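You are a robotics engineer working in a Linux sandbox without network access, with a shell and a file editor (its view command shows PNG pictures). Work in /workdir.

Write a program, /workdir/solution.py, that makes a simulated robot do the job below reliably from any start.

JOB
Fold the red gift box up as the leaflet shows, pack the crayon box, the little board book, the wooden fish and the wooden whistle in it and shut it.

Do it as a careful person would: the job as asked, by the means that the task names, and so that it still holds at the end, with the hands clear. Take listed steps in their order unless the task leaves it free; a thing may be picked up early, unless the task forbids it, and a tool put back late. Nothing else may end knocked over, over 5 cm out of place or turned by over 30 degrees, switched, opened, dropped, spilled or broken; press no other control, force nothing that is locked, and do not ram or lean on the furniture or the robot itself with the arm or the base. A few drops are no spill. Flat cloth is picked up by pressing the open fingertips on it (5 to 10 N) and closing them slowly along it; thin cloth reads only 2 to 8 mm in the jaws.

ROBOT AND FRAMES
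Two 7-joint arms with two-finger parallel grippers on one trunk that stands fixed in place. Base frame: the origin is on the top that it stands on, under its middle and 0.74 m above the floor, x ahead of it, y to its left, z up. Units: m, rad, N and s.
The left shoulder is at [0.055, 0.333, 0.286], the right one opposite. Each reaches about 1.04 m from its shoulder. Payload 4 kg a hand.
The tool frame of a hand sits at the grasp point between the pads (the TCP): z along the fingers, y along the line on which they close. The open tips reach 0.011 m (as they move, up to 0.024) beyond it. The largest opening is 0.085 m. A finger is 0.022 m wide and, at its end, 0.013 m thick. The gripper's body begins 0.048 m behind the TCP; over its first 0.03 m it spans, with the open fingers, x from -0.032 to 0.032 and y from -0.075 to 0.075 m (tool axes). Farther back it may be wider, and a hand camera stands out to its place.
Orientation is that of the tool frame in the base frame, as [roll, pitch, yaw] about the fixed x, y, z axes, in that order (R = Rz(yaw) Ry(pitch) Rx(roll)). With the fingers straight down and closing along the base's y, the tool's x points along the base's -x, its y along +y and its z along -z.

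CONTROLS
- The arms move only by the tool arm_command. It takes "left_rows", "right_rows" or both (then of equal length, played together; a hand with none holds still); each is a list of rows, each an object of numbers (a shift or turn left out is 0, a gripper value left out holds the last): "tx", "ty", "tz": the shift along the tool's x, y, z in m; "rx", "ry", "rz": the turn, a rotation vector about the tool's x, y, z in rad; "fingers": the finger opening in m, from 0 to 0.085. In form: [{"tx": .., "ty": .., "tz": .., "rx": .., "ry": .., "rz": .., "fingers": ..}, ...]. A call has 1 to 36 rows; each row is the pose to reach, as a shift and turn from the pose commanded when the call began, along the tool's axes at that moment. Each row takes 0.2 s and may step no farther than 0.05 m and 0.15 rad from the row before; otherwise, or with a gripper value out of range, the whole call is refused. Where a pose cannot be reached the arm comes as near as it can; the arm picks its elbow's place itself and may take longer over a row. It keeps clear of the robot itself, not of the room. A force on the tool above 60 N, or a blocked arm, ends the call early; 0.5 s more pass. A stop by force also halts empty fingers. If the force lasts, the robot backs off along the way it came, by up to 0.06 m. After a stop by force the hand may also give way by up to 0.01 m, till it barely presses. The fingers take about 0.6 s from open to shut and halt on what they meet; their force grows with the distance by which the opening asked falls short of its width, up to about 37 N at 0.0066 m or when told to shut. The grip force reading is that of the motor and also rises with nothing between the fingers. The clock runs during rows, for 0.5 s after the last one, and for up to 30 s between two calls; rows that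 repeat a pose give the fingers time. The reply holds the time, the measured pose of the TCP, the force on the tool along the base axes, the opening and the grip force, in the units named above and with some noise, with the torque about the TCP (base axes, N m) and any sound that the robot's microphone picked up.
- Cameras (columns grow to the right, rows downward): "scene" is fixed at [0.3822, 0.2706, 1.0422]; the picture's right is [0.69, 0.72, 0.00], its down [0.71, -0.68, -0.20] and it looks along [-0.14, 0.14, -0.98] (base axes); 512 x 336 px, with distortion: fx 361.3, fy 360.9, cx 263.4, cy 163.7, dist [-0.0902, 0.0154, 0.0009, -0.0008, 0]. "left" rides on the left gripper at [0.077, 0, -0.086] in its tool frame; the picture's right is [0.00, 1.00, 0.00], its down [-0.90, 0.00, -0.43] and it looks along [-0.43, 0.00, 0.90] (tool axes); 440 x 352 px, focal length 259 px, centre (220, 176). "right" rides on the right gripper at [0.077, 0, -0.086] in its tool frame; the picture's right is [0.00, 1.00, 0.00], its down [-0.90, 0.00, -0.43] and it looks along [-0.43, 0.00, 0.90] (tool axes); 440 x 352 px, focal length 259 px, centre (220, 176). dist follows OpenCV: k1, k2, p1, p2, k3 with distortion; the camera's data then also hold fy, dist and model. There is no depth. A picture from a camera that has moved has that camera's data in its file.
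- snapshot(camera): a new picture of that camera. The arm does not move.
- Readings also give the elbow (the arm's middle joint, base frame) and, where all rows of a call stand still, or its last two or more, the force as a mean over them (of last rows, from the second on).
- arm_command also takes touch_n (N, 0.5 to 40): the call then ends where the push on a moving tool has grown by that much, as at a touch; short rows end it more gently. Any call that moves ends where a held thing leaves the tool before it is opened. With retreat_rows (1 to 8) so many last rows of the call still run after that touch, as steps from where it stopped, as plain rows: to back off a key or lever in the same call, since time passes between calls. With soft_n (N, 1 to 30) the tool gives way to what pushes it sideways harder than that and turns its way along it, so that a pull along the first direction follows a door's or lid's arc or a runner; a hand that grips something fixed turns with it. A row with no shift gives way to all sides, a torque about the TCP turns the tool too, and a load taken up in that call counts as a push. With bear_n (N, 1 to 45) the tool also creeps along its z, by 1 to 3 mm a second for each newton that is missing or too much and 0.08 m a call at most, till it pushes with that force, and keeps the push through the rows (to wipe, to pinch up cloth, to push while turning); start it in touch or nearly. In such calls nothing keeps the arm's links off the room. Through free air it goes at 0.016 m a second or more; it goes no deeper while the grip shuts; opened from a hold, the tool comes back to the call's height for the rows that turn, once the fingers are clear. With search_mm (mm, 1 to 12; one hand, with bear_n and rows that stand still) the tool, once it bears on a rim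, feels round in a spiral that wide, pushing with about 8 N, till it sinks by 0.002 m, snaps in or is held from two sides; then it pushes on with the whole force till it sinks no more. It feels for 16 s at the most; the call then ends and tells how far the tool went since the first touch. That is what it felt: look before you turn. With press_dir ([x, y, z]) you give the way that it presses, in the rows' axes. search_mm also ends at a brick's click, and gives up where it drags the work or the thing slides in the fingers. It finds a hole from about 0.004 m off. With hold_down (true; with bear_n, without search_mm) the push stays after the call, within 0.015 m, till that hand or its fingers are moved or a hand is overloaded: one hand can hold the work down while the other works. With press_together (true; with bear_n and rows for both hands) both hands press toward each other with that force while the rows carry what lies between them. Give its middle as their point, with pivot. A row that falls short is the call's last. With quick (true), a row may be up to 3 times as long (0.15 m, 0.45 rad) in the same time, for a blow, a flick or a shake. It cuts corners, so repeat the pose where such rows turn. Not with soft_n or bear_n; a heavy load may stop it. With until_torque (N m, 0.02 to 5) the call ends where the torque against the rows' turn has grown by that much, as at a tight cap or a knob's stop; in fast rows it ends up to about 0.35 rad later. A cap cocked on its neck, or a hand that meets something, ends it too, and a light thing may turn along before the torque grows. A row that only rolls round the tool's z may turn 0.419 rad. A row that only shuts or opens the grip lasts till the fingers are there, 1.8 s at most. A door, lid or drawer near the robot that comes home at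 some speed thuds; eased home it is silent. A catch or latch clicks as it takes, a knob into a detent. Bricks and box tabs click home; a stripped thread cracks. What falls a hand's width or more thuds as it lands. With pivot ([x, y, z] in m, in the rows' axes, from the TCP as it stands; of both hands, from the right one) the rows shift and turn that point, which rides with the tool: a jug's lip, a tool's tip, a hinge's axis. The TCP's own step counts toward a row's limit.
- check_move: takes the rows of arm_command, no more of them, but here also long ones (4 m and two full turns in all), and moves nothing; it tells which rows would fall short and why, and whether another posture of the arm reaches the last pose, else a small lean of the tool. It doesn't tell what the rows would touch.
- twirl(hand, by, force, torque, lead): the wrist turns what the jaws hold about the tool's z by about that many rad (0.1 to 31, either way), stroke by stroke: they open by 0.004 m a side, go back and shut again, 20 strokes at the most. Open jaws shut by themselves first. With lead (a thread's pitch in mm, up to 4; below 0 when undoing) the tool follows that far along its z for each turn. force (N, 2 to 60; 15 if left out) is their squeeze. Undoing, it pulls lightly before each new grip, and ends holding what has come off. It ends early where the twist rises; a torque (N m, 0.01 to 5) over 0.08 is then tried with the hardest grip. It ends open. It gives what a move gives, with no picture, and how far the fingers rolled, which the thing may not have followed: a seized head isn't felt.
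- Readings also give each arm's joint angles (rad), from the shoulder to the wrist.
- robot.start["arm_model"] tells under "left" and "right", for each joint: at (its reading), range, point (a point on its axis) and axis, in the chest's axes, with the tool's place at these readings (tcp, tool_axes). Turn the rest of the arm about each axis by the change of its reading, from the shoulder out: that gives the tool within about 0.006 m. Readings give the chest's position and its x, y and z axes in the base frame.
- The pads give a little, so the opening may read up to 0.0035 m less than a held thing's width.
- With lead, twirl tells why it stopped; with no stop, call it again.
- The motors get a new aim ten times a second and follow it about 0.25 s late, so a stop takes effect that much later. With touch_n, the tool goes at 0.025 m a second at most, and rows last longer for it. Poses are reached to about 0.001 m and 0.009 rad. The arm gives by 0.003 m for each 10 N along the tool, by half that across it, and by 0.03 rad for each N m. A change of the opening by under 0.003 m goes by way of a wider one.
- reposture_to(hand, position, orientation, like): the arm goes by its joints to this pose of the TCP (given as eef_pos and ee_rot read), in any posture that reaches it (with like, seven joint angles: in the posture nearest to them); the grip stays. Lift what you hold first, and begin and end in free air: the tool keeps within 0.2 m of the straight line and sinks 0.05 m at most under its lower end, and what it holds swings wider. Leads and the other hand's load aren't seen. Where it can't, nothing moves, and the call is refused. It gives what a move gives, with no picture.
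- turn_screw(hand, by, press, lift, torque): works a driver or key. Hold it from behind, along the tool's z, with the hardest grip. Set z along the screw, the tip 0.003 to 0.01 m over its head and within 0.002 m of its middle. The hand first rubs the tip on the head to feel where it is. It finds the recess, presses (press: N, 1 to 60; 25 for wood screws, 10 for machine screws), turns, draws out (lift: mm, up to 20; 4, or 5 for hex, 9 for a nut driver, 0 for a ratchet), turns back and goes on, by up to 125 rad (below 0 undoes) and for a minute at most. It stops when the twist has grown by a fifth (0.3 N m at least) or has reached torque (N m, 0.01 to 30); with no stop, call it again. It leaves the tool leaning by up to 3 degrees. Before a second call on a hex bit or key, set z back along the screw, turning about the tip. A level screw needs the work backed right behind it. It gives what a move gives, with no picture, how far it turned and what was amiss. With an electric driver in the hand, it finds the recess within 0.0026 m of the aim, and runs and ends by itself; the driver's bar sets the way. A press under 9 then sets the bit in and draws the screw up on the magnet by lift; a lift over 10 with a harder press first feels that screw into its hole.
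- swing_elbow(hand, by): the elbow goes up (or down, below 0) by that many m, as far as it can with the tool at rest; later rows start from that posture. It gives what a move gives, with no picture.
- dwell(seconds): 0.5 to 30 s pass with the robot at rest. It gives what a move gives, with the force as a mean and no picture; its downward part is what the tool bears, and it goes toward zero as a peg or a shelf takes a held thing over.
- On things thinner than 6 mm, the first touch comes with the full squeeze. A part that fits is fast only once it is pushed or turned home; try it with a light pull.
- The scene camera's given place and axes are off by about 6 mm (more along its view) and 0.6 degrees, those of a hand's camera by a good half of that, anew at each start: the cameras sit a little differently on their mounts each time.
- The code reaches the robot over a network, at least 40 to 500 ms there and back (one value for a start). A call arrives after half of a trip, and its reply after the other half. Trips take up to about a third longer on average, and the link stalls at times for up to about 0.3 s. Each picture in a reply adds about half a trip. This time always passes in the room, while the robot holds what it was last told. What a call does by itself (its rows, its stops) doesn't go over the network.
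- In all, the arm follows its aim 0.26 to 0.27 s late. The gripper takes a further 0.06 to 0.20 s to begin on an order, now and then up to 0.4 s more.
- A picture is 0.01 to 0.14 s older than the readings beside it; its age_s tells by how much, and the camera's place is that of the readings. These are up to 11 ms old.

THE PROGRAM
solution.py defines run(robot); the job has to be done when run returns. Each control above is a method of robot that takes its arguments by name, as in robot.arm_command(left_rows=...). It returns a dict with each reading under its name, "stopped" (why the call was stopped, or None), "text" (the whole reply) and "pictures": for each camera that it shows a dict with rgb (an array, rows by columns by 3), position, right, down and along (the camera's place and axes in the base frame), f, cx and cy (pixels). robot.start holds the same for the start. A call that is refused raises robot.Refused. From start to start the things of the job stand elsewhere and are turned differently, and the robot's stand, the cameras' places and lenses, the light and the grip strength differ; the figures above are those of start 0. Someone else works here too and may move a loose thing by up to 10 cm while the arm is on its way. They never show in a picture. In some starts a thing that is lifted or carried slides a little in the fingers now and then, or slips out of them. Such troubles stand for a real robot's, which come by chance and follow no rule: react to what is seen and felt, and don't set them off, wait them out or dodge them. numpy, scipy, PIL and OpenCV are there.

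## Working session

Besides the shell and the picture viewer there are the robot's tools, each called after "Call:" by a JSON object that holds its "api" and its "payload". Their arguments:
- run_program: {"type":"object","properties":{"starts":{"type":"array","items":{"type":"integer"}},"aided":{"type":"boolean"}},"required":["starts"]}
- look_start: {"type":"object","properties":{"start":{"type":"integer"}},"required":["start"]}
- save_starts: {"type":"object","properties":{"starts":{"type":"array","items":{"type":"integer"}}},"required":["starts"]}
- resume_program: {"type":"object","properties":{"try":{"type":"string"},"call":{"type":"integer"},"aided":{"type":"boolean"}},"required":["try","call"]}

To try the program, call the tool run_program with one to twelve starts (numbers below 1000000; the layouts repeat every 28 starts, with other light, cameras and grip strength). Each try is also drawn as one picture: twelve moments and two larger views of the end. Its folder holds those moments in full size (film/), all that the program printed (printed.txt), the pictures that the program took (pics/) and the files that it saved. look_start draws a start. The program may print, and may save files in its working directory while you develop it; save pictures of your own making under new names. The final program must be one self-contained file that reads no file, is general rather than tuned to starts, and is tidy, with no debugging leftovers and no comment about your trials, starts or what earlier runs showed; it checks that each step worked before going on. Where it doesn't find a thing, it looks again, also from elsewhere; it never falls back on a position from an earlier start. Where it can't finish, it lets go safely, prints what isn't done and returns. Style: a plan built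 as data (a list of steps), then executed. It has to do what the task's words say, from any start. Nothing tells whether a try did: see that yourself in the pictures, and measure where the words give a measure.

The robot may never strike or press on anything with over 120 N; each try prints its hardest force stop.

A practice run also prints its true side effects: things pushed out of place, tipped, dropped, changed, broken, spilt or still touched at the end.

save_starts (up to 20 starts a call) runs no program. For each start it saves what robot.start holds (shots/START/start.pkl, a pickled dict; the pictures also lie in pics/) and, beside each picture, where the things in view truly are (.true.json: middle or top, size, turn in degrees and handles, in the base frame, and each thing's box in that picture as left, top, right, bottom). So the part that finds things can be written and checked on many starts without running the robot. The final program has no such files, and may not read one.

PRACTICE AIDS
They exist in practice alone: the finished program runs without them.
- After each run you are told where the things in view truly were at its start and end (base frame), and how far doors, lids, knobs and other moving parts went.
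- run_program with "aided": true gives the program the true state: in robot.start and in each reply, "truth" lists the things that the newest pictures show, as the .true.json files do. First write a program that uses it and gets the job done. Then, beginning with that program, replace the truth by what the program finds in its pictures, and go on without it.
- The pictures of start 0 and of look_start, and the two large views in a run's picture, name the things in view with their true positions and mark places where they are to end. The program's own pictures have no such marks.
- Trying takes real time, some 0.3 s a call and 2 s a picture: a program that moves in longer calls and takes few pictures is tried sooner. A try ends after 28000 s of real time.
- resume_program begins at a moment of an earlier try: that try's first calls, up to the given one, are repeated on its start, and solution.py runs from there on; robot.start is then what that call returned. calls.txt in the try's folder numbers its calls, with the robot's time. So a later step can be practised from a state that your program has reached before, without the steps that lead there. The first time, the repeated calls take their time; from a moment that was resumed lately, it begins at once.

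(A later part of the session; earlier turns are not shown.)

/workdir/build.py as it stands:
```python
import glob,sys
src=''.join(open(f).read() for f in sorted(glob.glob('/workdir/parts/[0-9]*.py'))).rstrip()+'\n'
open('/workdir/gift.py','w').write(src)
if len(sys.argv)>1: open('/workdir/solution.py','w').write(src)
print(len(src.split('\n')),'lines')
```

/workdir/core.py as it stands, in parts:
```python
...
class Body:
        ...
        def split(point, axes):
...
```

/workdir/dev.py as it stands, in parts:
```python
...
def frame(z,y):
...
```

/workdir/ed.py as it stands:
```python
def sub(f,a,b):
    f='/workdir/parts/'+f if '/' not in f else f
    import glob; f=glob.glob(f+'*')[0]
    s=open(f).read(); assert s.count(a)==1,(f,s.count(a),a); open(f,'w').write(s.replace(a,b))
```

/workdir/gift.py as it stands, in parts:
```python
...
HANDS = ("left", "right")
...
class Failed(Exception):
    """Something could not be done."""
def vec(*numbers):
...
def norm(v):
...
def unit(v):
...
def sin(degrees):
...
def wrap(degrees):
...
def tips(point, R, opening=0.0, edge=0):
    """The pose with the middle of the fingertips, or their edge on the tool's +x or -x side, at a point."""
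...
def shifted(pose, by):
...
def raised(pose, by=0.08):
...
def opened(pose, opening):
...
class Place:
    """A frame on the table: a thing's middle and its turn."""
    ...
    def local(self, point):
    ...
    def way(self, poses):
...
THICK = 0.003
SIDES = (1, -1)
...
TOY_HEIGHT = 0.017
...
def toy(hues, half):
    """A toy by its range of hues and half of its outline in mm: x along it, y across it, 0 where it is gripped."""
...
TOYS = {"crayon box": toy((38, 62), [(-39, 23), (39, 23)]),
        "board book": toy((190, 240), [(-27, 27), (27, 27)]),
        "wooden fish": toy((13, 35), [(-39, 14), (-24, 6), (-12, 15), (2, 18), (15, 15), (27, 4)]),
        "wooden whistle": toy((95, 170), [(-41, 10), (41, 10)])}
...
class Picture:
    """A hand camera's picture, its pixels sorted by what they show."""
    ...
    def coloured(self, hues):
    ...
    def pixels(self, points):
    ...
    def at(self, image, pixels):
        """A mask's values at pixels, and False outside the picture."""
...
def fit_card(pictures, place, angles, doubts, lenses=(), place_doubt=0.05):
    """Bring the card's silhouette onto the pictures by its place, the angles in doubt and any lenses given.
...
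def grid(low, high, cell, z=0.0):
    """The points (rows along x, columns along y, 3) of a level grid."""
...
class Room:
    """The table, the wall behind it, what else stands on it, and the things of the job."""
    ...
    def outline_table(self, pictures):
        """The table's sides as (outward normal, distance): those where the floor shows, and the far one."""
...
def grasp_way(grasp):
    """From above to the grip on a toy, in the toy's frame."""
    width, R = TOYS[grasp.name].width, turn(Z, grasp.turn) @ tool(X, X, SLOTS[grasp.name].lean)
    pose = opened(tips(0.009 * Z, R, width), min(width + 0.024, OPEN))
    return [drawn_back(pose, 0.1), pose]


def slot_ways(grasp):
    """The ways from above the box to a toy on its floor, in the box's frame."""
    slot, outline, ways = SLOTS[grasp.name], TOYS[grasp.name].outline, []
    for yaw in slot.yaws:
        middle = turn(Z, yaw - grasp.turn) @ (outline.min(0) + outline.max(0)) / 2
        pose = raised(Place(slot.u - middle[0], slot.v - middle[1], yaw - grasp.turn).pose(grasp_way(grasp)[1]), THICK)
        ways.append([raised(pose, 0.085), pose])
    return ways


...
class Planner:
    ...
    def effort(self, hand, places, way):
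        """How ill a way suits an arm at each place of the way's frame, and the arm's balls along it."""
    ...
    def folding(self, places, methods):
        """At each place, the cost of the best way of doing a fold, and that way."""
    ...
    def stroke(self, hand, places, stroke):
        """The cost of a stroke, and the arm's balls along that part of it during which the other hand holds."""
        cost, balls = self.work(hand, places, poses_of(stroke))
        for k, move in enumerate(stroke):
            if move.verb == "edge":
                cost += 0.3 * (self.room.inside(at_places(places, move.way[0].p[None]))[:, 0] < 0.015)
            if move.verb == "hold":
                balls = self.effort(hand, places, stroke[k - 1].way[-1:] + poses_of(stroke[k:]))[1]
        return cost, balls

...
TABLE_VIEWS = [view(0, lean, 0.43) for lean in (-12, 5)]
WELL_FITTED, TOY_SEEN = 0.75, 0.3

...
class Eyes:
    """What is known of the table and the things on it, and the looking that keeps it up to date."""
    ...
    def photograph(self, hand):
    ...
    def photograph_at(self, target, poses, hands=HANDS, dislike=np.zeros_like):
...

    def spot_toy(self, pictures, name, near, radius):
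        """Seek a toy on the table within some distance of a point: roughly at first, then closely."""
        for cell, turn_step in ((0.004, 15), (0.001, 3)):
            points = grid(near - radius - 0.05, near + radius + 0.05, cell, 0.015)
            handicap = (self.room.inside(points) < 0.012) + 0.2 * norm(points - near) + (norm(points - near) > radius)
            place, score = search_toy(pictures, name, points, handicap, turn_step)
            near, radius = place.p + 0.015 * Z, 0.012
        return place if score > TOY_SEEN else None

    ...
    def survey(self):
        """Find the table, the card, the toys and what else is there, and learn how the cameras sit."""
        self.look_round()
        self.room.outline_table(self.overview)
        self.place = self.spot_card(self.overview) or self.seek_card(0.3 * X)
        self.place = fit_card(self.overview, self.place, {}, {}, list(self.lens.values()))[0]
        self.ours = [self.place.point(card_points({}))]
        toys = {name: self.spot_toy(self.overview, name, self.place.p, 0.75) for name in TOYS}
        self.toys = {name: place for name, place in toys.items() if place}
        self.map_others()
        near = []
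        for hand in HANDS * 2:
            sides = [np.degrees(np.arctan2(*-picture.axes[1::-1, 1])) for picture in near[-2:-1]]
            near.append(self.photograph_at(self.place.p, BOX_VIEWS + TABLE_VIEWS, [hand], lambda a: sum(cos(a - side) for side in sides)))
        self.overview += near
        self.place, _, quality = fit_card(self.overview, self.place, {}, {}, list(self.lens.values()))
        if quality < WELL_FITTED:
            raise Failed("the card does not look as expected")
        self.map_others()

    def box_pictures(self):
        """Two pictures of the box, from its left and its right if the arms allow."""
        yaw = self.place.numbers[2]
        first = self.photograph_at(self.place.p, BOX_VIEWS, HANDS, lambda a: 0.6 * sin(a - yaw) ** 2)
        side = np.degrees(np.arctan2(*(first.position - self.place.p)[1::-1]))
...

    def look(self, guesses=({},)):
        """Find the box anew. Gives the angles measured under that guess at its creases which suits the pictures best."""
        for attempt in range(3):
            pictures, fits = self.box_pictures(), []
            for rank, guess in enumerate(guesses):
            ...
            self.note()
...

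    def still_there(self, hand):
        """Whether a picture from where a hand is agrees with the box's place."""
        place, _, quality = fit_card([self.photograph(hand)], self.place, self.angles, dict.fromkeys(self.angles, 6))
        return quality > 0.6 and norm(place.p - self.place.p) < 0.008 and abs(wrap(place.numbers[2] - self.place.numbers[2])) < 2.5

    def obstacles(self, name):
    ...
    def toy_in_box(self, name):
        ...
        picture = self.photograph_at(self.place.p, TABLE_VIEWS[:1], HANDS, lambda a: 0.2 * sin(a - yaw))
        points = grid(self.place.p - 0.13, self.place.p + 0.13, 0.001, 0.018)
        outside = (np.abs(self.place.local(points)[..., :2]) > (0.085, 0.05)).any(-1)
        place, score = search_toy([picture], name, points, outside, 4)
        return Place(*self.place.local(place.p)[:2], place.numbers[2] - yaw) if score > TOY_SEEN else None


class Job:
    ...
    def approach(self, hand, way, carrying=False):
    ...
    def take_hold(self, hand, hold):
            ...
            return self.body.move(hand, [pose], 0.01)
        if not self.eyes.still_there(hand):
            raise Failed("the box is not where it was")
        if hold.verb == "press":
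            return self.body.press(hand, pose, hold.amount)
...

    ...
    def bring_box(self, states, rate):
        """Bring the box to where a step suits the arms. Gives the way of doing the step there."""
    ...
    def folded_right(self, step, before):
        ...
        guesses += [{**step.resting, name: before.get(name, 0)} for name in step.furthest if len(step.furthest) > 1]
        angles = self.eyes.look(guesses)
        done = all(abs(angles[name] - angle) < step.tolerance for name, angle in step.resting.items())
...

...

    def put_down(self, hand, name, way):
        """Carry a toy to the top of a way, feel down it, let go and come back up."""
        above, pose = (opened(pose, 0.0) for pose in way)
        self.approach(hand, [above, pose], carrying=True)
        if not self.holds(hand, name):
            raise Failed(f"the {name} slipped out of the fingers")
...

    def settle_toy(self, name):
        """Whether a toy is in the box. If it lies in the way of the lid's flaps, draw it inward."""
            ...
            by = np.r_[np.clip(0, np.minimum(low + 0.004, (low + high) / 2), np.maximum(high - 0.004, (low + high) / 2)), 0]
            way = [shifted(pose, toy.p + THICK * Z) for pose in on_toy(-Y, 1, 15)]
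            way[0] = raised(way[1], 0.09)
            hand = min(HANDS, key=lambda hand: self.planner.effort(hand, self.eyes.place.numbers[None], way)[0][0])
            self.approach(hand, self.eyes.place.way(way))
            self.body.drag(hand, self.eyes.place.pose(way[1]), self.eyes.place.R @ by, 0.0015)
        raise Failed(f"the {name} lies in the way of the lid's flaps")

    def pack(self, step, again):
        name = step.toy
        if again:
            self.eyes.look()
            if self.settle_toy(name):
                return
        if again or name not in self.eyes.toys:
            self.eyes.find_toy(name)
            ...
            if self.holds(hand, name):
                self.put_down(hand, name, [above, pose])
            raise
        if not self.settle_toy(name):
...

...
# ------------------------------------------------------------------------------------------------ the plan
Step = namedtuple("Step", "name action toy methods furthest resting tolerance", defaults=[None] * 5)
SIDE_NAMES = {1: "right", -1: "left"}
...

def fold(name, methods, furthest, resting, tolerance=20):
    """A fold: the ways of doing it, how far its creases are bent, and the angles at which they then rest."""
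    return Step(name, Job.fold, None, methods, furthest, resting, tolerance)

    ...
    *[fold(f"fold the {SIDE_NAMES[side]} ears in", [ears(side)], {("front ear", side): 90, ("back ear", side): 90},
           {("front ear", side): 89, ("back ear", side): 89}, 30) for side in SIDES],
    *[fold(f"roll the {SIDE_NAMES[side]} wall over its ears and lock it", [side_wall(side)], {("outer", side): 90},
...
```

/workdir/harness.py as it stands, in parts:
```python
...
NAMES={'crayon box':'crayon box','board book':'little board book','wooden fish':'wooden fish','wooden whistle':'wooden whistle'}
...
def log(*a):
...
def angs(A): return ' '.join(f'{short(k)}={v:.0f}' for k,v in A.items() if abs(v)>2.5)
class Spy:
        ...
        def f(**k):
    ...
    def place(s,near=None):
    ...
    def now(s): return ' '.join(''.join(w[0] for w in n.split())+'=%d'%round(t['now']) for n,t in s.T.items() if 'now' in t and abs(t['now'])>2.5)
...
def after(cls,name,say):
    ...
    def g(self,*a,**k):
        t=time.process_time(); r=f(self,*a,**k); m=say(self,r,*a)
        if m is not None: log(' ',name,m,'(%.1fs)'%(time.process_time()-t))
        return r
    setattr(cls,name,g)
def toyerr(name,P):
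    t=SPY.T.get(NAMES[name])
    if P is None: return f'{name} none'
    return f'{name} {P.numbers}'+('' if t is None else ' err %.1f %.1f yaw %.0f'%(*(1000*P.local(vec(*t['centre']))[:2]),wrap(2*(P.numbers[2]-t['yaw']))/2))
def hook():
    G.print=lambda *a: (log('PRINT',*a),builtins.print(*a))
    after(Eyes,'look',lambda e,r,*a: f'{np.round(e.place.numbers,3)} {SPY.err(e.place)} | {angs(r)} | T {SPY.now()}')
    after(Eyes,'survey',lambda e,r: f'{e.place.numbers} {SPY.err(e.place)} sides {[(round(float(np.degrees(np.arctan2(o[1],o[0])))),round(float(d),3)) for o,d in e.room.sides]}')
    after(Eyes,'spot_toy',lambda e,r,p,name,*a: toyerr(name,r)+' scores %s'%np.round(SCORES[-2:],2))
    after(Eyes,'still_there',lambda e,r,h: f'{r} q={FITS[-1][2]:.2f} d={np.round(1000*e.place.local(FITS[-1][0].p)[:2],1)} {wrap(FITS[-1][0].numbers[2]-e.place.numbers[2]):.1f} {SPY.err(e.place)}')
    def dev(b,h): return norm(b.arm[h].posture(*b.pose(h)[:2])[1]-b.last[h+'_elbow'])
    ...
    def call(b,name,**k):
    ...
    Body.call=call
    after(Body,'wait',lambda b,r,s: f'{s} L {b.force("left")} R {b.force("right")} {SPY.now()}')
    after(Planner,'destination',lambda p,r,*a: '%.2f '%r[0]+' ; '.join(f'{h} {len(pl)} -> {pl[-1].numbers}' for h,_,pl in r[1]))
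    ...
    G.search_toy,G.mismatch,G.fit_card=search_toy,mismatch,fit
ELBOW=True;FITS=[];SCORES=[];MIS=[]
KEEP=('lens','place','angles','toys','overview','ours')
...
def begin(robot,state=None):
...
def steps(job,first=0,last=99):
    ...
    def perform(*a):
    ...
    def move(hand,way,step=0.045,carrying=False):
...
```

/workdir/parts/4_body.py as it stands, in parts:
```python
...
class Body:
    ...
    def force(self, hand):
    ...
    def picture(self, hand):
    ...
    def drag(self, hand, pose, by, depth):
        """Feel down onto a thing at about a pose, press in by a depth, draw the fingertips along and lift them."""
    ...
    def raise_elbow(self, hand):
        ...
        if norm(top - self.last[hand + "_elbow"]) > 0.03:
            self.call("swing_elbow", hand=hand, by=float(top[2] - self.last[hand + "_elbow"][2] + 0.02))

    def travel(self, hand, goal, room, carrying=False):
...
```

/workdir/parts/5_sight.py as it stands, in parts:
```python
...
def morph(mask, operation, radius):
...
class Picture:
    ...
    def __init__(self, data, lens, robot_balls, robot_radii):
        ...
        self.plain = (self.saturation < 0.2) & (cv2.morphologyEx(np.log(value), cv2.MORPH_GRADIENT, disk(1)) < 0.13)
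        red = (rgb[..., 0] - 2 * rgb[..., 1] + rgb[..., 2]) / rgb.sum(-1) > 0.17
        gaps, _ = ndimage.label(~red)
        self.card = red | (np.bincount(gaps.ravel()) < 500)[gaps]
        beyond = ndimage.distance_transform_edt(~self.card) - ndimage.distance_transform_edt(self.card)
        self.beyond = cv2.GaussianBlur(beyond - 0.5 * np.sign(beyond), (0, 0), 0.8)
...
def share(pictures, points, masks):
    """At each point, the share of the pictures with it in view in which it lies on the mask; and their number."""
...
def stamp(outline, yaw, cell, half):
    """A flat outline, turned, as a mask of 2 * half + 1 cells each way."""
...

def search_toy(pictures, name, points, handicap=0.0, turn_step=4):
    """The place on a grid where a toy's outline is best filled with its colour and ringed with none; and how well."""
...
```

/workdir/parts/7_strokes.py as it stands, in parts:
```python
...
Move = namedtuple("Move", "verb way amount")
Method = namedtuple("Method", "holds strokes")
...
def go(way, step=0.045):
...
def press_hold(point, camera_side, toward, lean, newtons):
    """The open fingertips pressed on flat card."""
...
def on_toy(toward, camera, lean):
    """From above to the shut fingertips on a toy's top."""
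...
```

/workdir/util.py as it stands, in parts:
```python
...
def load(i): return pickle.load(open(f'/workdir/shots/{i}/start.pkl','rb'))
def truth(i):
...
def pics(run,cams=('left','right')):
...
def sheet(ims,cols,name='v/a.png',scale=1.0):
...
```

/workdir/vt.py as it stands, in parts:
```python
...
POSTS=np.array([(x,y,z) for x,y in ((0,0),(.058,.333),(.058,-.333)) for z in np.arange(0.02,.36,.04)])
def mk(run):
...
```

View /workdir/v/a.png

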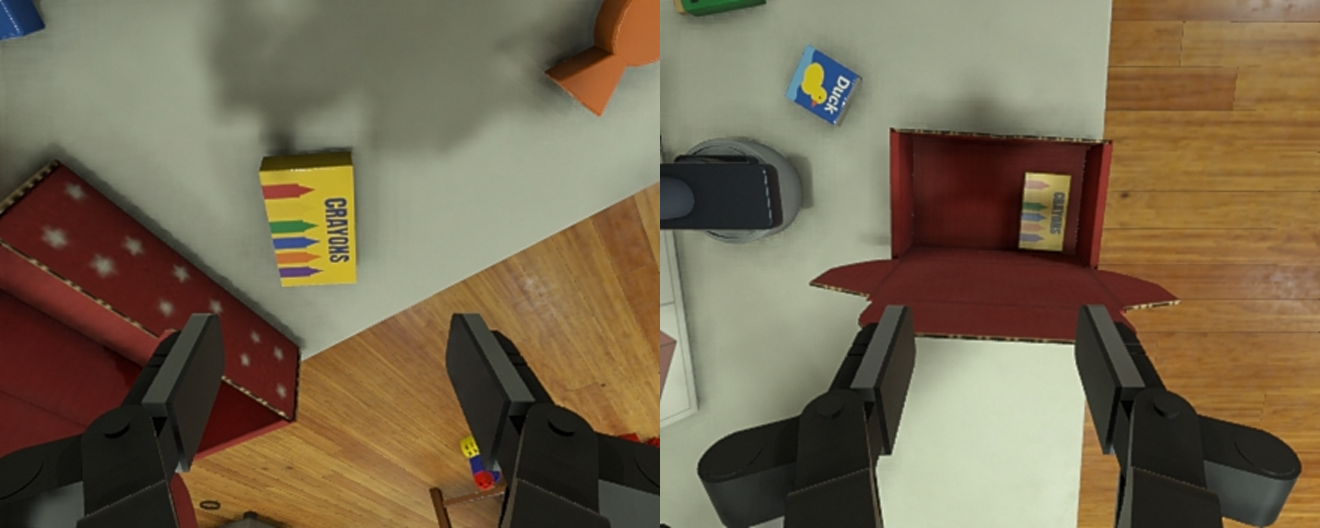

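```bash
cd /workdir && cat > t1.py <<'E'
from util import *
from gift import *
P=pics('054_start24'); ims=[]
for d in P[-4:-2]:
    p=Picture(d,np.zeros(7),[],[])
    m=np.dstack([p.card,p.coloured((13,300)),p.coloured((38,62))]).astype(np.uint8)*255
    ims+=[m[:260,100:340],(np.clip(p.saturation,0,1)*255).astype(np.uint8)[:260,100:340]]
sheet(ims,4,scale=1.4)
E
python t1.py
```

```text
(no output)
```

View /workdir/v/a.png

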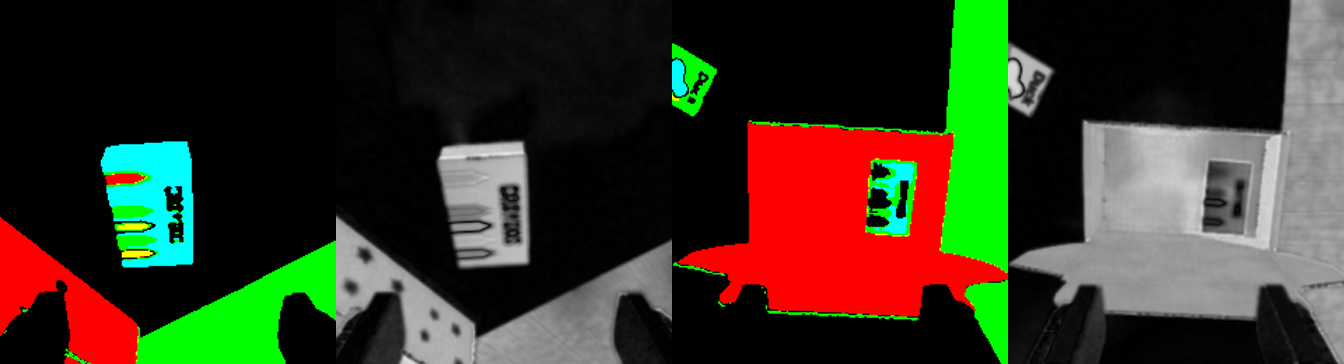

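```bash
cd /workdir && python - <<'E'
from ed import sub
sub('5','''        red = (rgb[..., 0] - 2 * rgb[..., 1] + rgb[..., 2]) / rgb.sum(-1) > 0.17
        gaps, _ = ndimage.label(~red)
        self.card = red | (np.bincount(gaps.ravel()) < 500)[gaps]
''','''        self.red = (rgb[..., 0] - 2 * rgb[..., 1] + rgb[..., 2]) / rgb.sum(-1) > 0.17
        self.gay = morph(morph((self.saturation > 0.22) & ~self.red, cv2.MORPH_OPEN, 1), cv2.MORPH_CLOSE, 4)
        gaps, _ = ndimage.label(~self.red)
        self.card = self.red | (np.bincount(gaps.ravel()) < 500)[gaps]
''')
s=open('parts/5_sight.py').read(); a=s.index('def search_toy')
s=s[:a]+'''def search_toy(pictures, masks, name, points, handicap, turn_step):
    """The place on a grid at which a toy's outline best fills the masks and shows its colour; and how well.

    The grid lies under the toy. A point of it is filled where the masks cover it both there and at the toy's top.
    """
    cell, top = points[1, 0, 0] - points[0, 0, 0], points + (TOY_HEIGHT - 0.001) * Z
    colour = np.float32(share(pictures, top, [picture.coloured(TOYS[name].hues) for picture in pictures])[0])
    filled = np.float32(np.minimum(share(pictures, top, masks)[0], share(pictures, points + 0.001 * Z, masks)[0]))
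    best = -np.inf, None
    for yaw in range(0, 360, turn_step):
        inside = stamp(TOYS[name].outline, yaw, cell, int(0.06 / cell))
        ring = morph(inside, cv2.MORPH_DILATE, max(2, round(0.005 / cell))) & ~inside
        kernel = np.float32(inside / inside.sum() - ring / ring.sum())
        own, solid = (cv2.filter2D(image, -1, kernel, borderType=cv2.BORDER_CONSTANT) for image in (colour, filled))
        score = np.minimum(0.25 * own + 0.75 * solid, 3 * own) - handicap
        if score.max() > best[0]:
            best = score.max(), Place(*points.reshape(-1, 3)[np.argmax(score), :2], yaw)
    return best[::-1]


'''
open('parts/5_sight.py','w').write(s)
sub('9a','near + radius + 0.05, cell, 0.015)','near + radius + 0.05, cell)')
sub('9a','search_toy(pictures, name, points, handicap, turn_step)','search_toy(pictures, [picture.gay for picture in pictures], name, points, handicap, turn_step)')
sub('9a','place.p + 0.015 * Z, 0.012','place.p, 0.012')
sub('9a','0.001, 0.018)','0.001, THICK)')
sub('9a','search_toy([picture], name, points, outside, 4)','search_toy([picture], [~picture.red], name, points, outside, 3)')
sub('9a','''    def box_pictures(self):
        """Two pictures of the box, from its left and its right if the arms allow."""
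        yaw = self.place.numbers[2]
''','''    def box_pictures(self, side):
        """Two pictures of the box, from a side (an angle in its frame) and from the opposite one, if the arms allow."""
        yaw = self.place.numbers[2] + side
''')
sub('9a','def look(self, guesses=({},)):','def look(self, guesses=({},), side=0):')
sub('9a','self.box_pictures(), []','self.box_pictures(side), []')
sub('9a','self.eyes.look(guesses)','self.eyes.look(guesses, step.seen_from)')
sub('9b','resting tolerance", defaults=[None] * 5)','resting tolerance seen_from", defaults=[None] * 6)')
sub('9b','resting, tolerance=20):','resting, tolerance=20, seen_from=0):')
sub('9b','resting, tolerance)','resting, tolerance, seen_from)')
sub('9b','("back ear", side): 89}, 30)','("back ear", side): 89}, 30, 90)')
sub('4','''> 0.03:
            self.call("swing''','''> 0.055:
            self.call("swing''')
E
python build.py; cat vt.py | head -40; ls runs/054_start24/pics | tail -5
```

```text
1731 lines
from gift import *
from util import pics,truth,sheet,load
np.set_printoptions(precision=4,suppress=True,linewidth=200)
POSTS=np.array([(x,y,z) for x,y in ((0,0),(.058,.333),(.058,-.333)) for z in np.arange(0.02,.36,.04)])
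def mk(run):
    lens={h:np.zeros(7) for h in HANDS}; raw=pics(run)
    P=[Picture(d,lens[d['hand']],POSTS,np.full(len(POSTS),.048)) for d in raw]
    for p,d in zip(P,raw): p.rgb=d['rgb']; p.hand=d['hand']
    return P,lens
def draw(p,place,angles,k=2):
    im=cv2.resize(p.rgb,None,fx=k,fy=k,interpolation=cv2.INTER_CUBIC); m=cv2.resize(p.seen.astype(np.uint8),None,fx=k,fy=k)>0; im[~m]=im[~m]//2+np.uint8([0,0,60])
    c=p.contour(place,angles)
    for name,(R,t) in p.faces(place,angles).items():
        for q in p.pixels(c[name]@R.T+t): cv2.circle(im,tuple(np.int32(((q+.5)*k-.5)*8)),8,(0,255,255),-1,cv2.LINE_AA,3)
    return im
378_right.png
385_right.json
385_right.png
393_right.json
393_right.png
```

```bash
cd /workdir && cat > t2.py <<'E'
from vt import *
import pickle, gift as G
from harness import NAMES
d,room,aim,n,T=pickle.load(open('runs/054_start24/state_6.pkl','rb'))
class B: pass
e=Eyes.__new__(Eyes); e.room=Room.__new__(Room); e.room.__dict__.update(room)
SC=[]; st=G.search_toy
def s2(*a): r=st(*a); SC.append(r[1]); return r
G.search_toy=s2
def err(name,P,T):
    t=T[NAMES[name]]
    return 'none' if P is None else '%.1f %.1f %.0f'%(*(1000*P.local(vec(*t['centre']))[:2]),wrap(2*(P.numbers[2]-t['yaw']))/2)
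raw=pics('054_start24'); T=truth(24)
for r in raw[-12:]:
    p=Picture(r,d['lens'][r['hand']],POSTS,np.full(len(POSTS),.048)); out=[]
    for name in TOYS:
        c=vec(*T[NAMES[name]]['centre'])
        if p.at(p.seen,p.pixels(c+np.array([[.04,0,0],[-.04,0,0],[0,.04,0],[0,-.04,0]]))).all():
            P=e.spot_toy([p],name,c*(1,1,0)+.01,0.03); out.append(f'{name[-5:]} {err(name,P,T)} s{SC[-1]:.2f}')
    print(r['file'][-14:-5],' | '.join(out))
place=Place(0.256,-0.005,177)
for r in raw[-3:]:
    p=Picture(r,d['lens'][r['hand']],POSTS,np.full(len(POSTS),.048)); points=grid(place.p-.13,place.p+.13,.001,THICK)
    outside=(np.abs(place.local(points)[...,:2])>(0.085,0.05)).any(-1)
    print([(n[-5:],np.round(place.local(q.p)[:2],4),round(s,2)) for n in TOYS for q,s in [search_toy([p],[~p.red],n,points,outside,3)]])
for i in (0,26,5,14,20,27):
    P,lens=mk(f'044_start{i}'); T=truth(i); e.room=Room(np.array([[.01,0,0],[.058,.333,0],[.058,-.333,0]])); e.room.outline_table(P); c=vec(*T['red gift box']['centre'])*(1,1,0)
    print(i,' | '.join(f'{err(n,e.spot_toy(P,n,c,.75),T) if NAMES[n] in T else "-"} s{SC[-1]:.2f}' for n in TOYS))
E
python t2.py
```

```text
/296_left n box -2.2 -0.4 -1 s0.63 |  book -13.1 -3.7 -2 s0.34 | istle -6.4 -2.0 0 s0.70
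/299_left n box none s-0.00 |  book -0.3 -1.4 -2 s0.55 |  fish -7.1 -13.1 -62 s0.58
/303_left 
/314_left n box -2.8 0.4 -1 s0.70
/317_left n box -0.6 0.8 -1 s0.70 |  book -1.7 -1.0 1 s0.79 |  fish -9.2 0.9 -2 s0.77
322_right 
/360_left n box -2.8 0.4 -1 s0.73
/363_left n box -0.6 0.8 -1 s0.70 |  book -1.7 -1.1 -2 s0.79 |  fish -8.2 0.6 -2 s0.77
368_right n box 1.4 -0.2 -1 s0.75
378_right  book 0.5 -0.9 1 s0.80
385_right  book 0.5 -0.9 1 s0.80
393_right  book 0.5 -0.9 1 s0.80
[('n box', array([-0.0539,  0.0152]), np.float32(0.63)), (' book', array([0.0755, 0.049 ]), np.float32(0.0)), (' fish', array([-0.0462,  0.0416]), np.float32(0.38)), ('istle', array([0.0616, 0.0483]), np.float32(0.0))]
[('n box', array([-0.0528,  0.0143]), np.float32(0.61)), (' book', array([0.0775, 0.0491]), np.float32(0.0)), (' fish', array([-0.0421,  0.0398]), np.float32(0.39)), ('istle', array([0.0635, 0.0494]), np.float32(0.0))]
[('n box', array([-0.0528,  0.0143]), np.float32(0.63)), (' book', array([0.0765, 0.0491]), np.float32(0.0)), (' fish', array([-0.0452,  0.0407]), np.float32(0.4)), ('istle', array([0.0645, 0.0494]), np.float32(0.0))]
0 3.1 0.8 1 s0.53 | 1.0 1.7 0 s0.72 | -7.3 -0.1 -2 s0.63 | 0.3 -2.0 1 s0.75
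26 -6.1 2.8 -2 s0.55 | 0.2 2.0 1 s0.58 | -6.8 -1.5 7 s0.45 | -2.8 0.0 0 s0.63
5 5.2 4.3 3 s0.53 | -3.5 -6.4 -1 s0.52 | -2.6 -1.0 -2 s0.52 | 3.1 5.2 -1 s0.64
14 -7.0 0.6 -1 s0.61 | 0.4 -2.2 3 s0.52 | -12.8 2.6 1 s0.48 | -1.3 -0.5 5 s0.50
20 5.8 -4.4 1 s0.52 | 5.5 -3.2 1 s0.52 | -10.8 -3.0 -2 s0.51 | 3.2 -2.4 1 s0.42
27 0.7 -2.1 0 s0.48 | -1.3 0.6 87 s0.62 | -6.3 -1.0 -3 s0.62 | -5.0 -0.2 2 s0.69
```

```bash
cd /workdir && python - <<'E'
from ed import sub
s=open('parts/7_strokes.py').read().rstrip('\n')+'''


def draw_in_box(point, by):
    """Draw a toy in the box along by its top, while the other hand presses on a side wall."""
    pose = shifted(on_toy(-Y, 1, 15)[1], point + THICK * Z)
    holds = [press_hold(vec(side * 0.085, -0.02, 0.059), camera * X, side * X, 25, 15) for side in SIDES for camera in SIDES]
    return Method(holds, [[[go([raised(pose, 0.09), raised(pose, 0.025)]), Move("drag", [pose], by)]]])


'''
open('parts/7_strokes.py','w').write(s)
sub('9a','''                if move.verb == "hold":
                    self.take_hold(holder, folding.hold)
''','''                if move.verb == "drag":
                    self.body.drag(worker, way[0], place.R @ move.amount, 0.002)
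                if move.verb == "hold":
                    self.take_hold(holder, folding.hold)
''')
sub('9a','''            way = [shifted(pose, toy.p + THICK * Z) for pose in on_toy(-Y, 1, 15)]
            way[0] = raised(way[1], 0.09)
            hand = min(HANDS, key=lambda hand: self.planner.effort(hand, self.eyes.place.numbers[None], way)[0][0])
            self.approach(hand, self.eyes.place.way(way))
            self.body.drag(hand, self.eyes.place.pose(way[1]), self.eyes.place.R @ by, 0.0015)
''','''            method = draw_in_box(toy.p, by + 0.002 * unit(by))
            self.perform(self.bring_box([self.eyes.angles], lambda places: self.planner.folding(places, [method])), {})
''')
sub('9a','''        yaw = self.place.numbers[2]
        picture = self.photograph_at(self.place.p, TABLE_VIEWS[:1], HANDS, lambda a: 0.2 * sin(a - yaw))
        points = grid(self.place.p - 0.13, self.place.p + 0.13, 0.001, THICK)
        outside = (np.abs(self.place.local(points)[..., :2]) > (0.085, 0.05)).any(-1)
        place, score = search_toy([picture], [~picture.red], name, points, outside, 3)
        return Place(*self.place.local(place.p)[:2], place.numbers[2] - yaw) if score > TOY_SEEN else None
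''','''        picture = self.photograph_at(self.place.p, TABLE_VIEWS[:1], HANDS, lambda a: 0.2 * sin(a - self.place.numbers[2]))
        box = self.box_in(picture)
        if box is None:
            raise Failed("the box is not where it was")
        points = grid(box.p - 0.13, box.p + 0.13, 0.001, THICK)
        outside = (np.abs(box.local(points)[..., :2]) > (0.085, 0.05)).any(-1)
        place, score = search_toy([picture], [~picture.red], name, points, outside, 3)
        return Place(*box.local(place.p)[:2], place.numbers[2] - box.numbers[2]) if score > TOY_CLEAR else None
''')
sub('9a','''    def still_there(self, hand):
        """Whether a picture from where a hand is agrees with the box's place."""
        place, _, quality = fit_card([self.photograph(hand)], self.place, self.angles, dict.fromkeys(self.angles, 6))
        return quality > 0.6 and norm(place.p - self.place.p) < 0.008 and abs(wrap(place.numbers[2] - self.place.numbers[2])) < 2.5
''','''    def box_in(self, picture):
        """The box's place in a picture, or None unless that is about where it was."""
        place, _, quality = fit_card([picture], self.place, self.angles, dict.fromkeys(self.angles, 6))
        near = norm(place.p - self.place.p) < 0.008 and abs(wrap(place.numbers[2] - self.place.numbers[2])) < 2.5
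        return place if quality > 0.6 and near else None

    def check_box(self, hand):
        if self.box_in(self.photograph(hand)) is None:
            raise Failed("the box is not where it was")
''')
sub('9a','''        if not self.eyes.still_there(hand):
            raise Failed("the box is not where it was")
''','''        self.eyes.check_box(hand)
''')
sub('9a','WELL_FITTED, TOY_SEEN = 0.75, 0.3','WELL_FITTED, TOY_SEEN, TOY_CLEAR = 0.75, 0.35, 0.48')
sub('9a','def spot_toy(self, pictures, name, near, radius):','def spot_toy(self, pictures, name, near, radius, least=TOY_CLEAR):')
sub('9a','return place if score > TOY_SEEN else None','return place if score > least else None')
sub('9a','self.place.p, 0.75) for name in TOYS}','self.place.p, 0.75, TOY_SEEN) for name in TOYS}')
sub('9a','''    def put_down(self, hand, name, way):
        """Carry a toy to the top of a way, feel down it, let go and come back up."""
        above, pose = (opened(pose, 0.0) for pose in way)
        self.approach(hand, [above, pose], carrying=True)
''','''    def put_down(self, hand, name, way, in_box):
        """Carry a toy to the top of a way, feel down it, let go and come back up."""
        above, pose = (opened(pose, 0.0) for pose in way)
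        self.approach(hand, [above, pose], carrying=True)
        if in_box:
            self.eyes.check_box(hand)
''')
sub('9a','self.eyes.place.way(way))\n        except','self.eyes.place.way(way), True)\n        except')
sub('9a','[above, pose])\n            raise','[above, pose], False)\n            raise')
s=open('harness.py').read()
s=s.replace("after(Eyes,'still_there',lambda e,r,h: f'{r} q=","after(Eyes,'box_in',lambda e,r,h: f'{r is not None} q=")
s=s.replace("ELBOW=True","ELBOW=False")
s=s.replace("""    after(Body,'wait',lambda b,r,s: f'{s} L {b.force("left")} R {b.force("right")} {SPY.now()}')""","""    after(Body,'wait',lambda b,r,s: f'{s} '+diff(SPY.now()) if s>2 else None)""")
s=s.replace("| {angs(r)} | T {SPY.now()}')","| {angs({k:v for k,v in r.items() if abs(v-TRUE(k))>6})} | T {diff(SPY.now())}')")
s=s.replace("def hook():",'''LASTA={}
def diff(now):
    out=[]
    for w in now.split():
        k,v=w.split('=')
        if abs(LASTA.get(k,0)-int(v))>2: out.append(w); LASTA[k]=int(v)
    return ' '.join(out)
TN={'front':'front wall','back':'back wall','lid':'lid','tuck':'tuck flap','front ear':'front ear','back ear':'back ear','wing':'lid wing','outer':'outer wall','top':'wall top','inner':'inner wall'}
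def TRUE(k):
    n=TN[k] if isinstance(k,str) else ('right ' if k[1]>0 else 'left ')+TN[k[0]]
    return SPY.T.get(n,{}).get('now',0)
def hook():''')
open('harness.py','w').write(s)
E
python build.py
cat > solution.py <<'E'
import sys; sys.path.insert(0,'/workdir')
from harness import *
def run(robot):
    job,spy=begin(robot,'054_start24/state_6.pkl')
    G.ATTEMPTS=1
    steps(job,7)
E
sed -n 316,319p runs/054_start24/calls.txt
```

```text
1745 lines
316 901.7 s swing_elbow
317 901.9 s snapshot
318 905.6 s swing_elbow
319 911.4 s arm_command
```

Call:
{"api": "resume_program", "payload": {"try": "054_start24", "call": 317, "aided": true}}

```text
start 24: the program ran to its end; ended at 937 s after 14 calls; force stops 0; side effects: none; picture: runs/055_start24/film.png
truly, at the start (base frame, m): red gift box middle [0.237, -0.106, 0.002], turned 101.0 degrees; crayon box middle [0.267, 0.136, 0.009], turned -35.0 degrees; red gift box inside top [0.234, -0.107, 0.003], turned 101.0 degrees; little board book middle [0.087, 0.101, 0.009], turned -121.0 degrees; wooden fish middle [0.274, 0.302, 0.009], turned 110.0 degrees; wooden whistle middle [-0.005, 0.179, 0.009], turned -171.0 degrees; red gift box front wall middle [0.324, -0.089, 0.002], turned to 0.0 degrees (shut 90.0, open 0.0); red gift box left front ear middle [0.347, -0.207, 0.002], turned to -0.0 degrees (shut 90.0, open 0.0); red gift box right front ear middle [0.299, 0.03, 0.002], turned to -0.0 degrees (shut 90.0, open 0.0); red gift box left outer wall middle [0.263, -0.231, 0.002], turned to -0.0 degrees (shut 90.0, open 0.0); red gift box left wall top middle [0.269, -0.264, 0.002], turned to 0.0 degrees (shut 90.0, open 0.0); red gift box right outer wall middle [0.212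, 0.02, 0.002], turned to -0.0 degrees (shut 90.0, open 0.0); red gift box left inner wall middle [0.276, -0.295, 0.002], turned to 0.0 degrees (shut 90.0, open 0.0); red gift box right wall top middle [0.206, 0.052, 0.002], turned to -0.0 degrees (shut 90.0, open 0.0); red gift box back wall middle [0.151, -0.123, 0.002], turned to -0.0 degrees (shut 90.0, open 0.0); red gift box right inner wall middle [0.199, 0.083, 0.002], turned to 0.0 degrees (shut 90.0, open 0.0)
truly, at the end (base frame, m): red gift box middle [0.259, -0.007, 0.002], turned 178.0 degrees; crayon box middle [0.309, -0.011, 0.012], turned -94.0 degrees; red gift box inside top [0.259, -0.011, 0.003], turned 178.0 degrees; little board book middle [0.087, 0.101, 0.009], turned -121.0 degrees; wooden fish middle [0.274, 0.302, 0.009], turned 110.0 degrees; wooden whistle middle [-0.005, 0.179, 0.009], turned -171.0 degrees; red gift box tuck flap middle [0.257, -0.068, 0.201], turned to 0.6 degrees (shut 90.0, open 0.0); red gift box lid middle [0.257, -0.067, 0.118], turned to -0.6 degrees (shut 90.0, open 0.0); red gift box right lid wing middle [0.148, -0.062, 0.119], turned to 1.3 degrees (shut 90.0, open 0.0); red gift box left lid wing middle [0.365, -0.072, 0.119], turned to 1.4 degrees (shut 90.0, open 0.0); red gift box right wall top middle [0.164, -0.003, 0.061], turned to 80.6 degrees (shut 90.0, open 0.0); red gift box left wall top middle [0.355, -0.011, 0.061], turned to 80.7 degrees (shut 90.0, open 0.0); red gift box back wall middle [0.257, -0.066, 0.031], turned to 89.6 degrees (shut 90.0, open 0.0); red gift box front wall middle [0.262, 0.052, 0.031], turned to 90.3 degrees (shut 90.0, open 0.0); red gift box right inner wall middle [0.168, -0.003, 0.033], turned to 98.6 degrees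 (shut 90.0, open 0.0); red gift box left inner wall middle [0.351, -0.011, 0.033], turned to 98.5 degrees (shut 90.0, open 0.0)
truly, parts that move: red gift box front wall turns from 90 (shut) to 0 (open) degrees: 0 at the start, 0 to 90.4 on the way, 90.3 at the end; red gift box left front ear turns from 90 (shut) to 0 (open) degrees: -0 at the start, -8.5 to 150.7 on the way, 89.5 at the end; red gift box right front ear turns from 90 (shut) to 0 (open) degrees: -0 at the start, -0 to 90 on the way, 89.5 at the end; red gift box left outer wall turns from 90 (shut) to 0 (open) degrees: -0 at the start, -0 to 90.4 on the way, 89.6 at the end; red gift box left wall top turns from 90 (shut) to 0 (open) degrees: 0 at the start, 0 to 93.6 on the way, 80.7 at the end; red gift box right outer wall turns from 90 (shut) to 0 (open) degrees: -0 at the start, -0.1 to 90.4 on the way, 89.6 at the end; red gift box left inner wall turns from 90 (shut) to 0 (open) degrees: 0 at the start, 0 to 108.9 on the way, 98.5 at the end; red gift box right wall top turns from 90 (shut) to 0 (open) degrees: -0 at the start, -0.5 to 85.9 on the way, 80.6 at the end
Could not pack the crayon box: the box is not where it was
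FAILED at 7 pack the crayon box
```

```bash
cd /workdir && W=200 ./lg 1 'nip|left the tool|feel_edge|STEP'
```

```text
== /workdir/runs/055_start24
[317] bring_box [ 0.2514 -0.0064 177.3691] right cost 0.00 lying 0.04 (0.0s)
[320] spot_toy crayon box [ 0.2685 0.1345 144. ] err 2.1 -0.3 yaw -1 scores [0.73 0.72] (0.7s)
[323] holds True 0.0465 (0.0s)
[326] box_in True q=0.67 d=[-4.6 1.9] 0.3 e 2.6 -1.5 -0.6 (0.2s)
[326] holds True 0.0465 (0.0s)
[331] box_in False q=0.99 d=[-9.4 0.7] 0.1 e 7.6 -0.4 -0.6 (0.3s)
[331] PRINT Could not pack the crayon box: the box is not where it was
[331] END 7 False cpu 3 pics 3 t 937
```

```bash
cd /workdir && python - <<'E'
from ed import sub
sub('7','tips(0.009 * Z, R, width)','tips(0.01 * Z, R, width)')
sub('7','.pose(grasp_way(grasp)[1]), THICK)','.pose(grasp_way(grasp)[1]), THICK + 0.006)')
sub('7','"""The ways from above the box to a toy on its floor, in the box\'s frame."""','"""The ways from above the box to a toy just over its floor, where the knuckles still clear the walls."""')
sub('9a','''        picture = self.photograph_at(self.place.p, TABLE_VIEWS[:1], HANDS, lambda a: 0.2 * sin(a - self.place.numbers[2]))
        box = self.box_in(picture)
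        if box is None:
            raise Failed("the box is not where it was")
        points''','''        self.look()
        box = self.place
        picture = self.photograph_at(box.p, TABLE_VIEWS[:1], HANDS, lambda a: 0.2 * sin(a - box.numbers[2]))
        points''')
sub('9a','''    def box_in(self, picture):
        """The box's place in a picture, or None unless that is about where it was."""
        place, _, quality = fit_card([picture], self.place, self.angles, dict.fromkeys(self.angles, 6))
        near = norm(place.p - self.place.p) < 0.008 and abs(wrap(place.numbers[2] - self.place.numbers[2])) < 2.5
        return place if quality > 0.6 and near else None

    def check_box(self, hand):
        if self.box_in(self.photograph(hand)) is None:
''','''    def check_box(self, hand):
        """A picture from where a hand is has to agree with the box's place."""
        place, _, quality = fit_card([self.photograph(hand)], self.place, self.angles, dict.fromkeys(self.angles, 6))
        if quality < 0.5 or norm(place.p - self.place.p) > 0.008 or abs(wrap(place.numbers[2] - self.place.numbers[2])) > 2.5:
''')
sub('9a','''        if again:
            self.eyes.look()
            if self.settle_toy(name):
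                return
''','''        if again and self.settle_toy(name):
            return
''')
s=open('harness.py').read()
s=s.replace("after(Eyes,'box_in',lambda e,r,h: f'{r is not None} q=","after(Eyes,'check_box',lambda e,r,h: f'q=")
s=s.replace("        t=time.process_time(); r=f(self,*a,**k); m=say(self,r,*a)\n","        t=time.process_time()\n        try: r=f(self,*a,**k)\n        except Failed:\n            if name=='check_box': log('  FAILED check_box',say(self,None,*a))\n            raise\n        m=say(self,r,*a)\n")
s=s.replace("if m is not None: log(' ',name,m,'(%.1fs)'%(time.process_time()-t))","if m is not None: log(' ',name,m,'(%.0fs)'%(time.process_time()-t) if time.process_time()-t>5 else '')")
open('harness.py','w').write(s)
E
python build.py
```

```text
1738 lines
```

Call:
{"api": "resume_program", "payload": {"try": "054_start24", "call": 317, "aided": true}}

```text
start 24: the program ran to its end; ended at 1255 s after 119 calls; force stops 0; side effects: none; picture: runs/056_start24/film.png
truly, at the start (base frame, m): red gift box middle [0.237, -0.106, 0.002], turned 101.0 degrees; crayon box middle [0.267, 0.136, 0.009], turned -35.0 degrees; red gift box inside top [0.234, -0.107, 0.003], turned 101.0 degrees; little board book middle [0.087, 0.101, 0.009], turned -121.0 degrees; wooden fish middle [0.274, 0.302, 0.009], turned 110.0 degrees; wooden whistle middle [-0.005, 0.179, 0.009], turned -171.0 degrees; red gift box front wall middle [0.324, -0.089, 0.002], turned to 0.0 degrees (shut 90.0, open 0.0); red gift box left front ear middle [0.347, -0.207, 0.002], turned to -0.0 degrees (shut 90.0, open 0.0); red gift box right front ear middle [0.299, 0.03, 0.002], turned to -0.0 degrees (shut 90.0, open 0.0); red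 gift box left outer wall middle [0.263, -0.231, 0.002], turned to -0.0 degrees (shut 90.0, open 0.0); red gift box left wall top middle [0.269, -0.264, 0.002], turned to 0.0 degrees (shut 90.0, open 0.0); red gift box right outer wall middle [0.212, 0.02, 0.002], turned to -0.0 degrees (shut 90.0, open 0.0); red gift box left inner wall middle [0.276, -0.295, 0.002], turned to 0.0 degrees (shut 90.0, open 0.0); red gift box right wall top middle [0.206, 0.052, 0.002], turned to -0.0 degrees (shut 90.0, open 0.0); red gift box back wall middle [0.151, -0.123, 0.002], turned to -0.0 degrees (shut 90.0, open 0.0); red gift box right inner wall middle [0.199, 0.083, 0.002], turned to 0.0 degrees (shut 90.0, open 0.0)
truly, at the end (base frame, m): red gift box middle [0.254, -0.005, 0.002], turned 177.0 degrees; crayon box middle [0.304, -0.01, 0.012], turned -94.0 degrees; red gift box inside top [0.254, -0.009, 0.003], turned 177.0 degrees; little board book middle [0.247, -0.023, 0.012], turned -93.0 degrees; wooden fish middle [0.198, -0.019, 0.012], turned -90.0 degrees; wooden whistle middle [0.237, 0.026, 0.012], turned -3.0 degrees; red gift box tuck flap middle [0.251, -0.066, 0.201], turned to 0.6 degrees (shut 90.0, open 0.0); red gift box lid middle [0.251, -0.065, 0.118], turned to -0.5 degrees (shut 90.0, open 0.0); red gift box left lid wing middle [0.359, -0.071, 0.119], turned to 1.4 degrees (shut 90.0, open 0.0); red gift box left wall top middle [0.349, -0.01, 0.061], turned to 80.9 degrees (shut 90.0, open 0.0); red gift box front wall middle [0.257, 0.054, 0.031], turned to 90.1 degrees (shut 90.0, open 0.0); red gift box right lid wing middle [0.142, -0.059, 0.119], turned to 1.3 degrees (shut 90.0, open 0.0); red gift box left front ear middle [0.351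, 0.022, 0.03], turned to 89.5 degrees (shut 90.0, open 0.0); red gift box left inner wall middle [0.345, -0.01, 0.033], turned to 98.3 degrees (shut 90.0, open 0.0); red gift box left outer wall middle [0.352, -0.01, 0.031], turned to 89.6 degrees (shut 90.0, open 0.0); red gift box right wall top middle [0.159, 0.0, 0.061], turned to 80.6 degrees (shut 90.0, open 0.0)
truly, parts that move: red gift box front wall turns from 90 (shut) to 0 (open) degrees: 0 at the start, 0 to 90.3 on the way, 90.1 at the end; red gift box left front ear turns from 90 (shut) to 0 (open) degrees: -0 at the start, -0 to 89.5 on the way, 89.5 at the end; red gift box right front ear turns from 90 (shut) to 0 (open) degrees: -0 at the start, -0 to 89.5 on the way, 89.5 at the end; red gift box left outer wall turns from 90 (shut) to 0 (open) degrees: -0 at the start, -0 to 89.6 on the way, 89.6 at the end; red gift box left wall top turns from 90 (shut) to 0 (open) degrees: 0 at the start, 0 to 80.9 on the way, 80.9 at the end; red gift box right outer wall turns from 90 (shut) to 0 (open) degrees: -0 at the start, -0 to 89.6 on the way, 89.6 at the end; red gift box left inner wall turns from 90 (shut) to 0 (open) degrees: 0 at the start, 0 to 98.5 on the way, 98.3 at the end; red gift box right wall top turns from 90 (shut) to 0 (open) degrees: -0 at the start, -0 to 80.6 on the way, 80.6 at the end
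Could not fold the lid's right wing: the box is not where it was
FAILED at 11 fold the lid's right wing
```

```bash
cd /workdir && W=170 ./lg 1 'nip|left the tool|feel_edge|STEP|holds True'
```

```text
== /workdir/runs/056_start24
[317] bring_box [ 0.2514 -0.0064 177.3691] right cost 0.00 lying 0.04 
[320] spot_toy crayon box [ 0.2685 0.1345 144. ] err 2.1 -0.3 yaw -1 scores [0.74 0.72] 
[326] check_box q=0.87 d=[-6.6 2. ] 0.3 e 2.6 -1.5 -0.6 
[334] fit q=0.97 mis=4758 f=92 b=89
[334] look [ 0.26 -0.006 177.116] e 0.3 -0.9 0.1 | | T fw=90 lfe=90 rfe=90 low=90 lwt=81 row=90 liw=98 rwt=81 bw=90 riw=99 rbe=90 lbe=90 
[337] toy_in_box crayon box [ -0.0513 0.0044 -90.1157] score 0.61 true [-0.0501 0.0014 0.012 ] 
[337] END 7 True cpu 6 pics 5 t 959
[337] destination 0.23 
[337] bring_box [ 0.2597 -0.0061 177.1157] right cost 0.18 lying 0.05 
[339] spot_toy board book [ 0.0875 0.0995 60. ] err 1.0 1.2 yaw 1 scores [0.81 0.83] 
[345] check_box q=0.94 d=[-2.3 4.5] -0.0 e 0.3 -0.9 0.1 
[353] fit q=0.96 mis=6800 f=92 b=89
[353] look [ 0.26 -0.006 177.023] e 0.4 -0.9 0.0 | | T 
[356] toy_in_box board book [ 0.0071 0.0184 -90.0225] score 0.74 true [0.0062 0.0163 0.012 ] 
[356] END 8 True cpu 10 pics 10 t 1012
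[356] bring_box [ 0.2597 -0.0061 177.0225] right cost 0.00 lying 0.04 
[360] spot_toy wooden fish [ 0.2725 0.3075 108. ] err -5.7 0.3 yaw -2 scores [0.8 0.77] 
[366] check_box q=0.83 d=[ 0.7 -3.6] 0.7 e 0.4 -0.9 0.0 
[375] fit q=0.98 mis=7831 f=92 b=89
[375] look [ 0.254 -0.006 176.748] e 0.4 -0.9 -0.3 | | T 
[378] toy_in_box wooden fish [ 0.0545 0.0271 93.2515] score 0.79 true [0.0552 0.0169 0.012 ] 
[378] END 9 True cpu 5 pics 15 t 1073
[378] drawing 0.31 right lean 40 by [0.15 0. 0. ] 
[381] spot_toy wooden whistle [0.0025 0.1795 9. ] err -7.5 0.7 yaw 0 scores [0.62 0.74] 
[388] spot_toy wooden whistle [ 0.0403 0.18 12. ] err -1.5 -0.7 yaw 0 scores [0.62 0.75] 
[388] drawing 0.24 right lean 40 by [0.12 0. 0. ] 
[391] spot_toy wooden whistle [ 0.0483 0.18 12. ] err -9.3 1.0 yaw 0 scores [0.63 0.73] 
[398] spot_toy wooden whistle [ 0.089 0.1794 15. ] err -1.1 -0.1 yaw 0 scores [0.65 0.77] 
[398] drawing 0.12 right lean 25 by [ 0.0564 -0.0205 0. ] 
[401] spot_toy wooden whistle [ 0.094 0.1794 15. ] err -5.9 1.2 yaw 0 scores [0.67 0.77] 
[408] spot_toy wooden whistle [ 0.1143 0.1692 15. ] err -0.1 0.9 yaw 0 scores [0.64 0.76] 
[408] destination 0.43 (7s)
[408] bring_box [ 0.2536 -0.0061 176.7485] right cost 0.40 lying 0.03 (7s)
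[411] spot_toy wooden whistle [ 0.1173 0.1692 15. ] err -3.0 1.6 yaw 0 scores [0.7 0.88] 
[418] check_box q=1.00 d=[ 1.9 -0.3] 0.1 e 0.4 -0.9 -0.3 
[427] fit q=0.99 mis=9372 f=92 b=89
[427] look [ 0.254 -0.004 176.569] e -0.0 -1.4 -0.4 | | T 
[430] toy_in_box wooden whistle [ 0.0197 -0.0279 -2.5691] score 0.66 true [ 0.0186 -0.0301 0.012 ] 
[430] END 10 True cpu 25 pics 26 t 1233
[430] destination 0.14 right 15 -> [ 0.2791 0.1964 36.5691] (10s)
[434] FAILED check_box q=1.00 d=[-9. 4.6] 0.0 e -0.0 -1.4 -0.4
[434] PRINT Could not fold the lid's right wing: the box is not where it was
[436] END 11 False cpu 11 pics 27 t 1255
```

```bash
cd /workdir
python - <<'E'
from ed import sub
sub('9a','dict.fromkeys(self.angles, 6))','dict.fromkeys(self.angles, 5), (), 0.002)')
sub('9a','''        for attempt in range(5):
            awkward''','''        for attempt in range(8):
            awkward''')
sub('9b','("top", side): 83, ("inner", side): 97})','("top", side): 82, ("inner", side): 98, "front": 90, "back": 88})')
E
python build.py
cat > solution.py <<'E'
import sys; sys.path.insert(0,'/workdir')
from harness import *
def run(robot):
    job,spy=begin(robot,'056_start24/state_10.pkl'); job.eyes.angles.update(front=90,back=88)
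    G.ATTEMPTS=1
    steps(job,11)
E
```

```text
1738 lines
```

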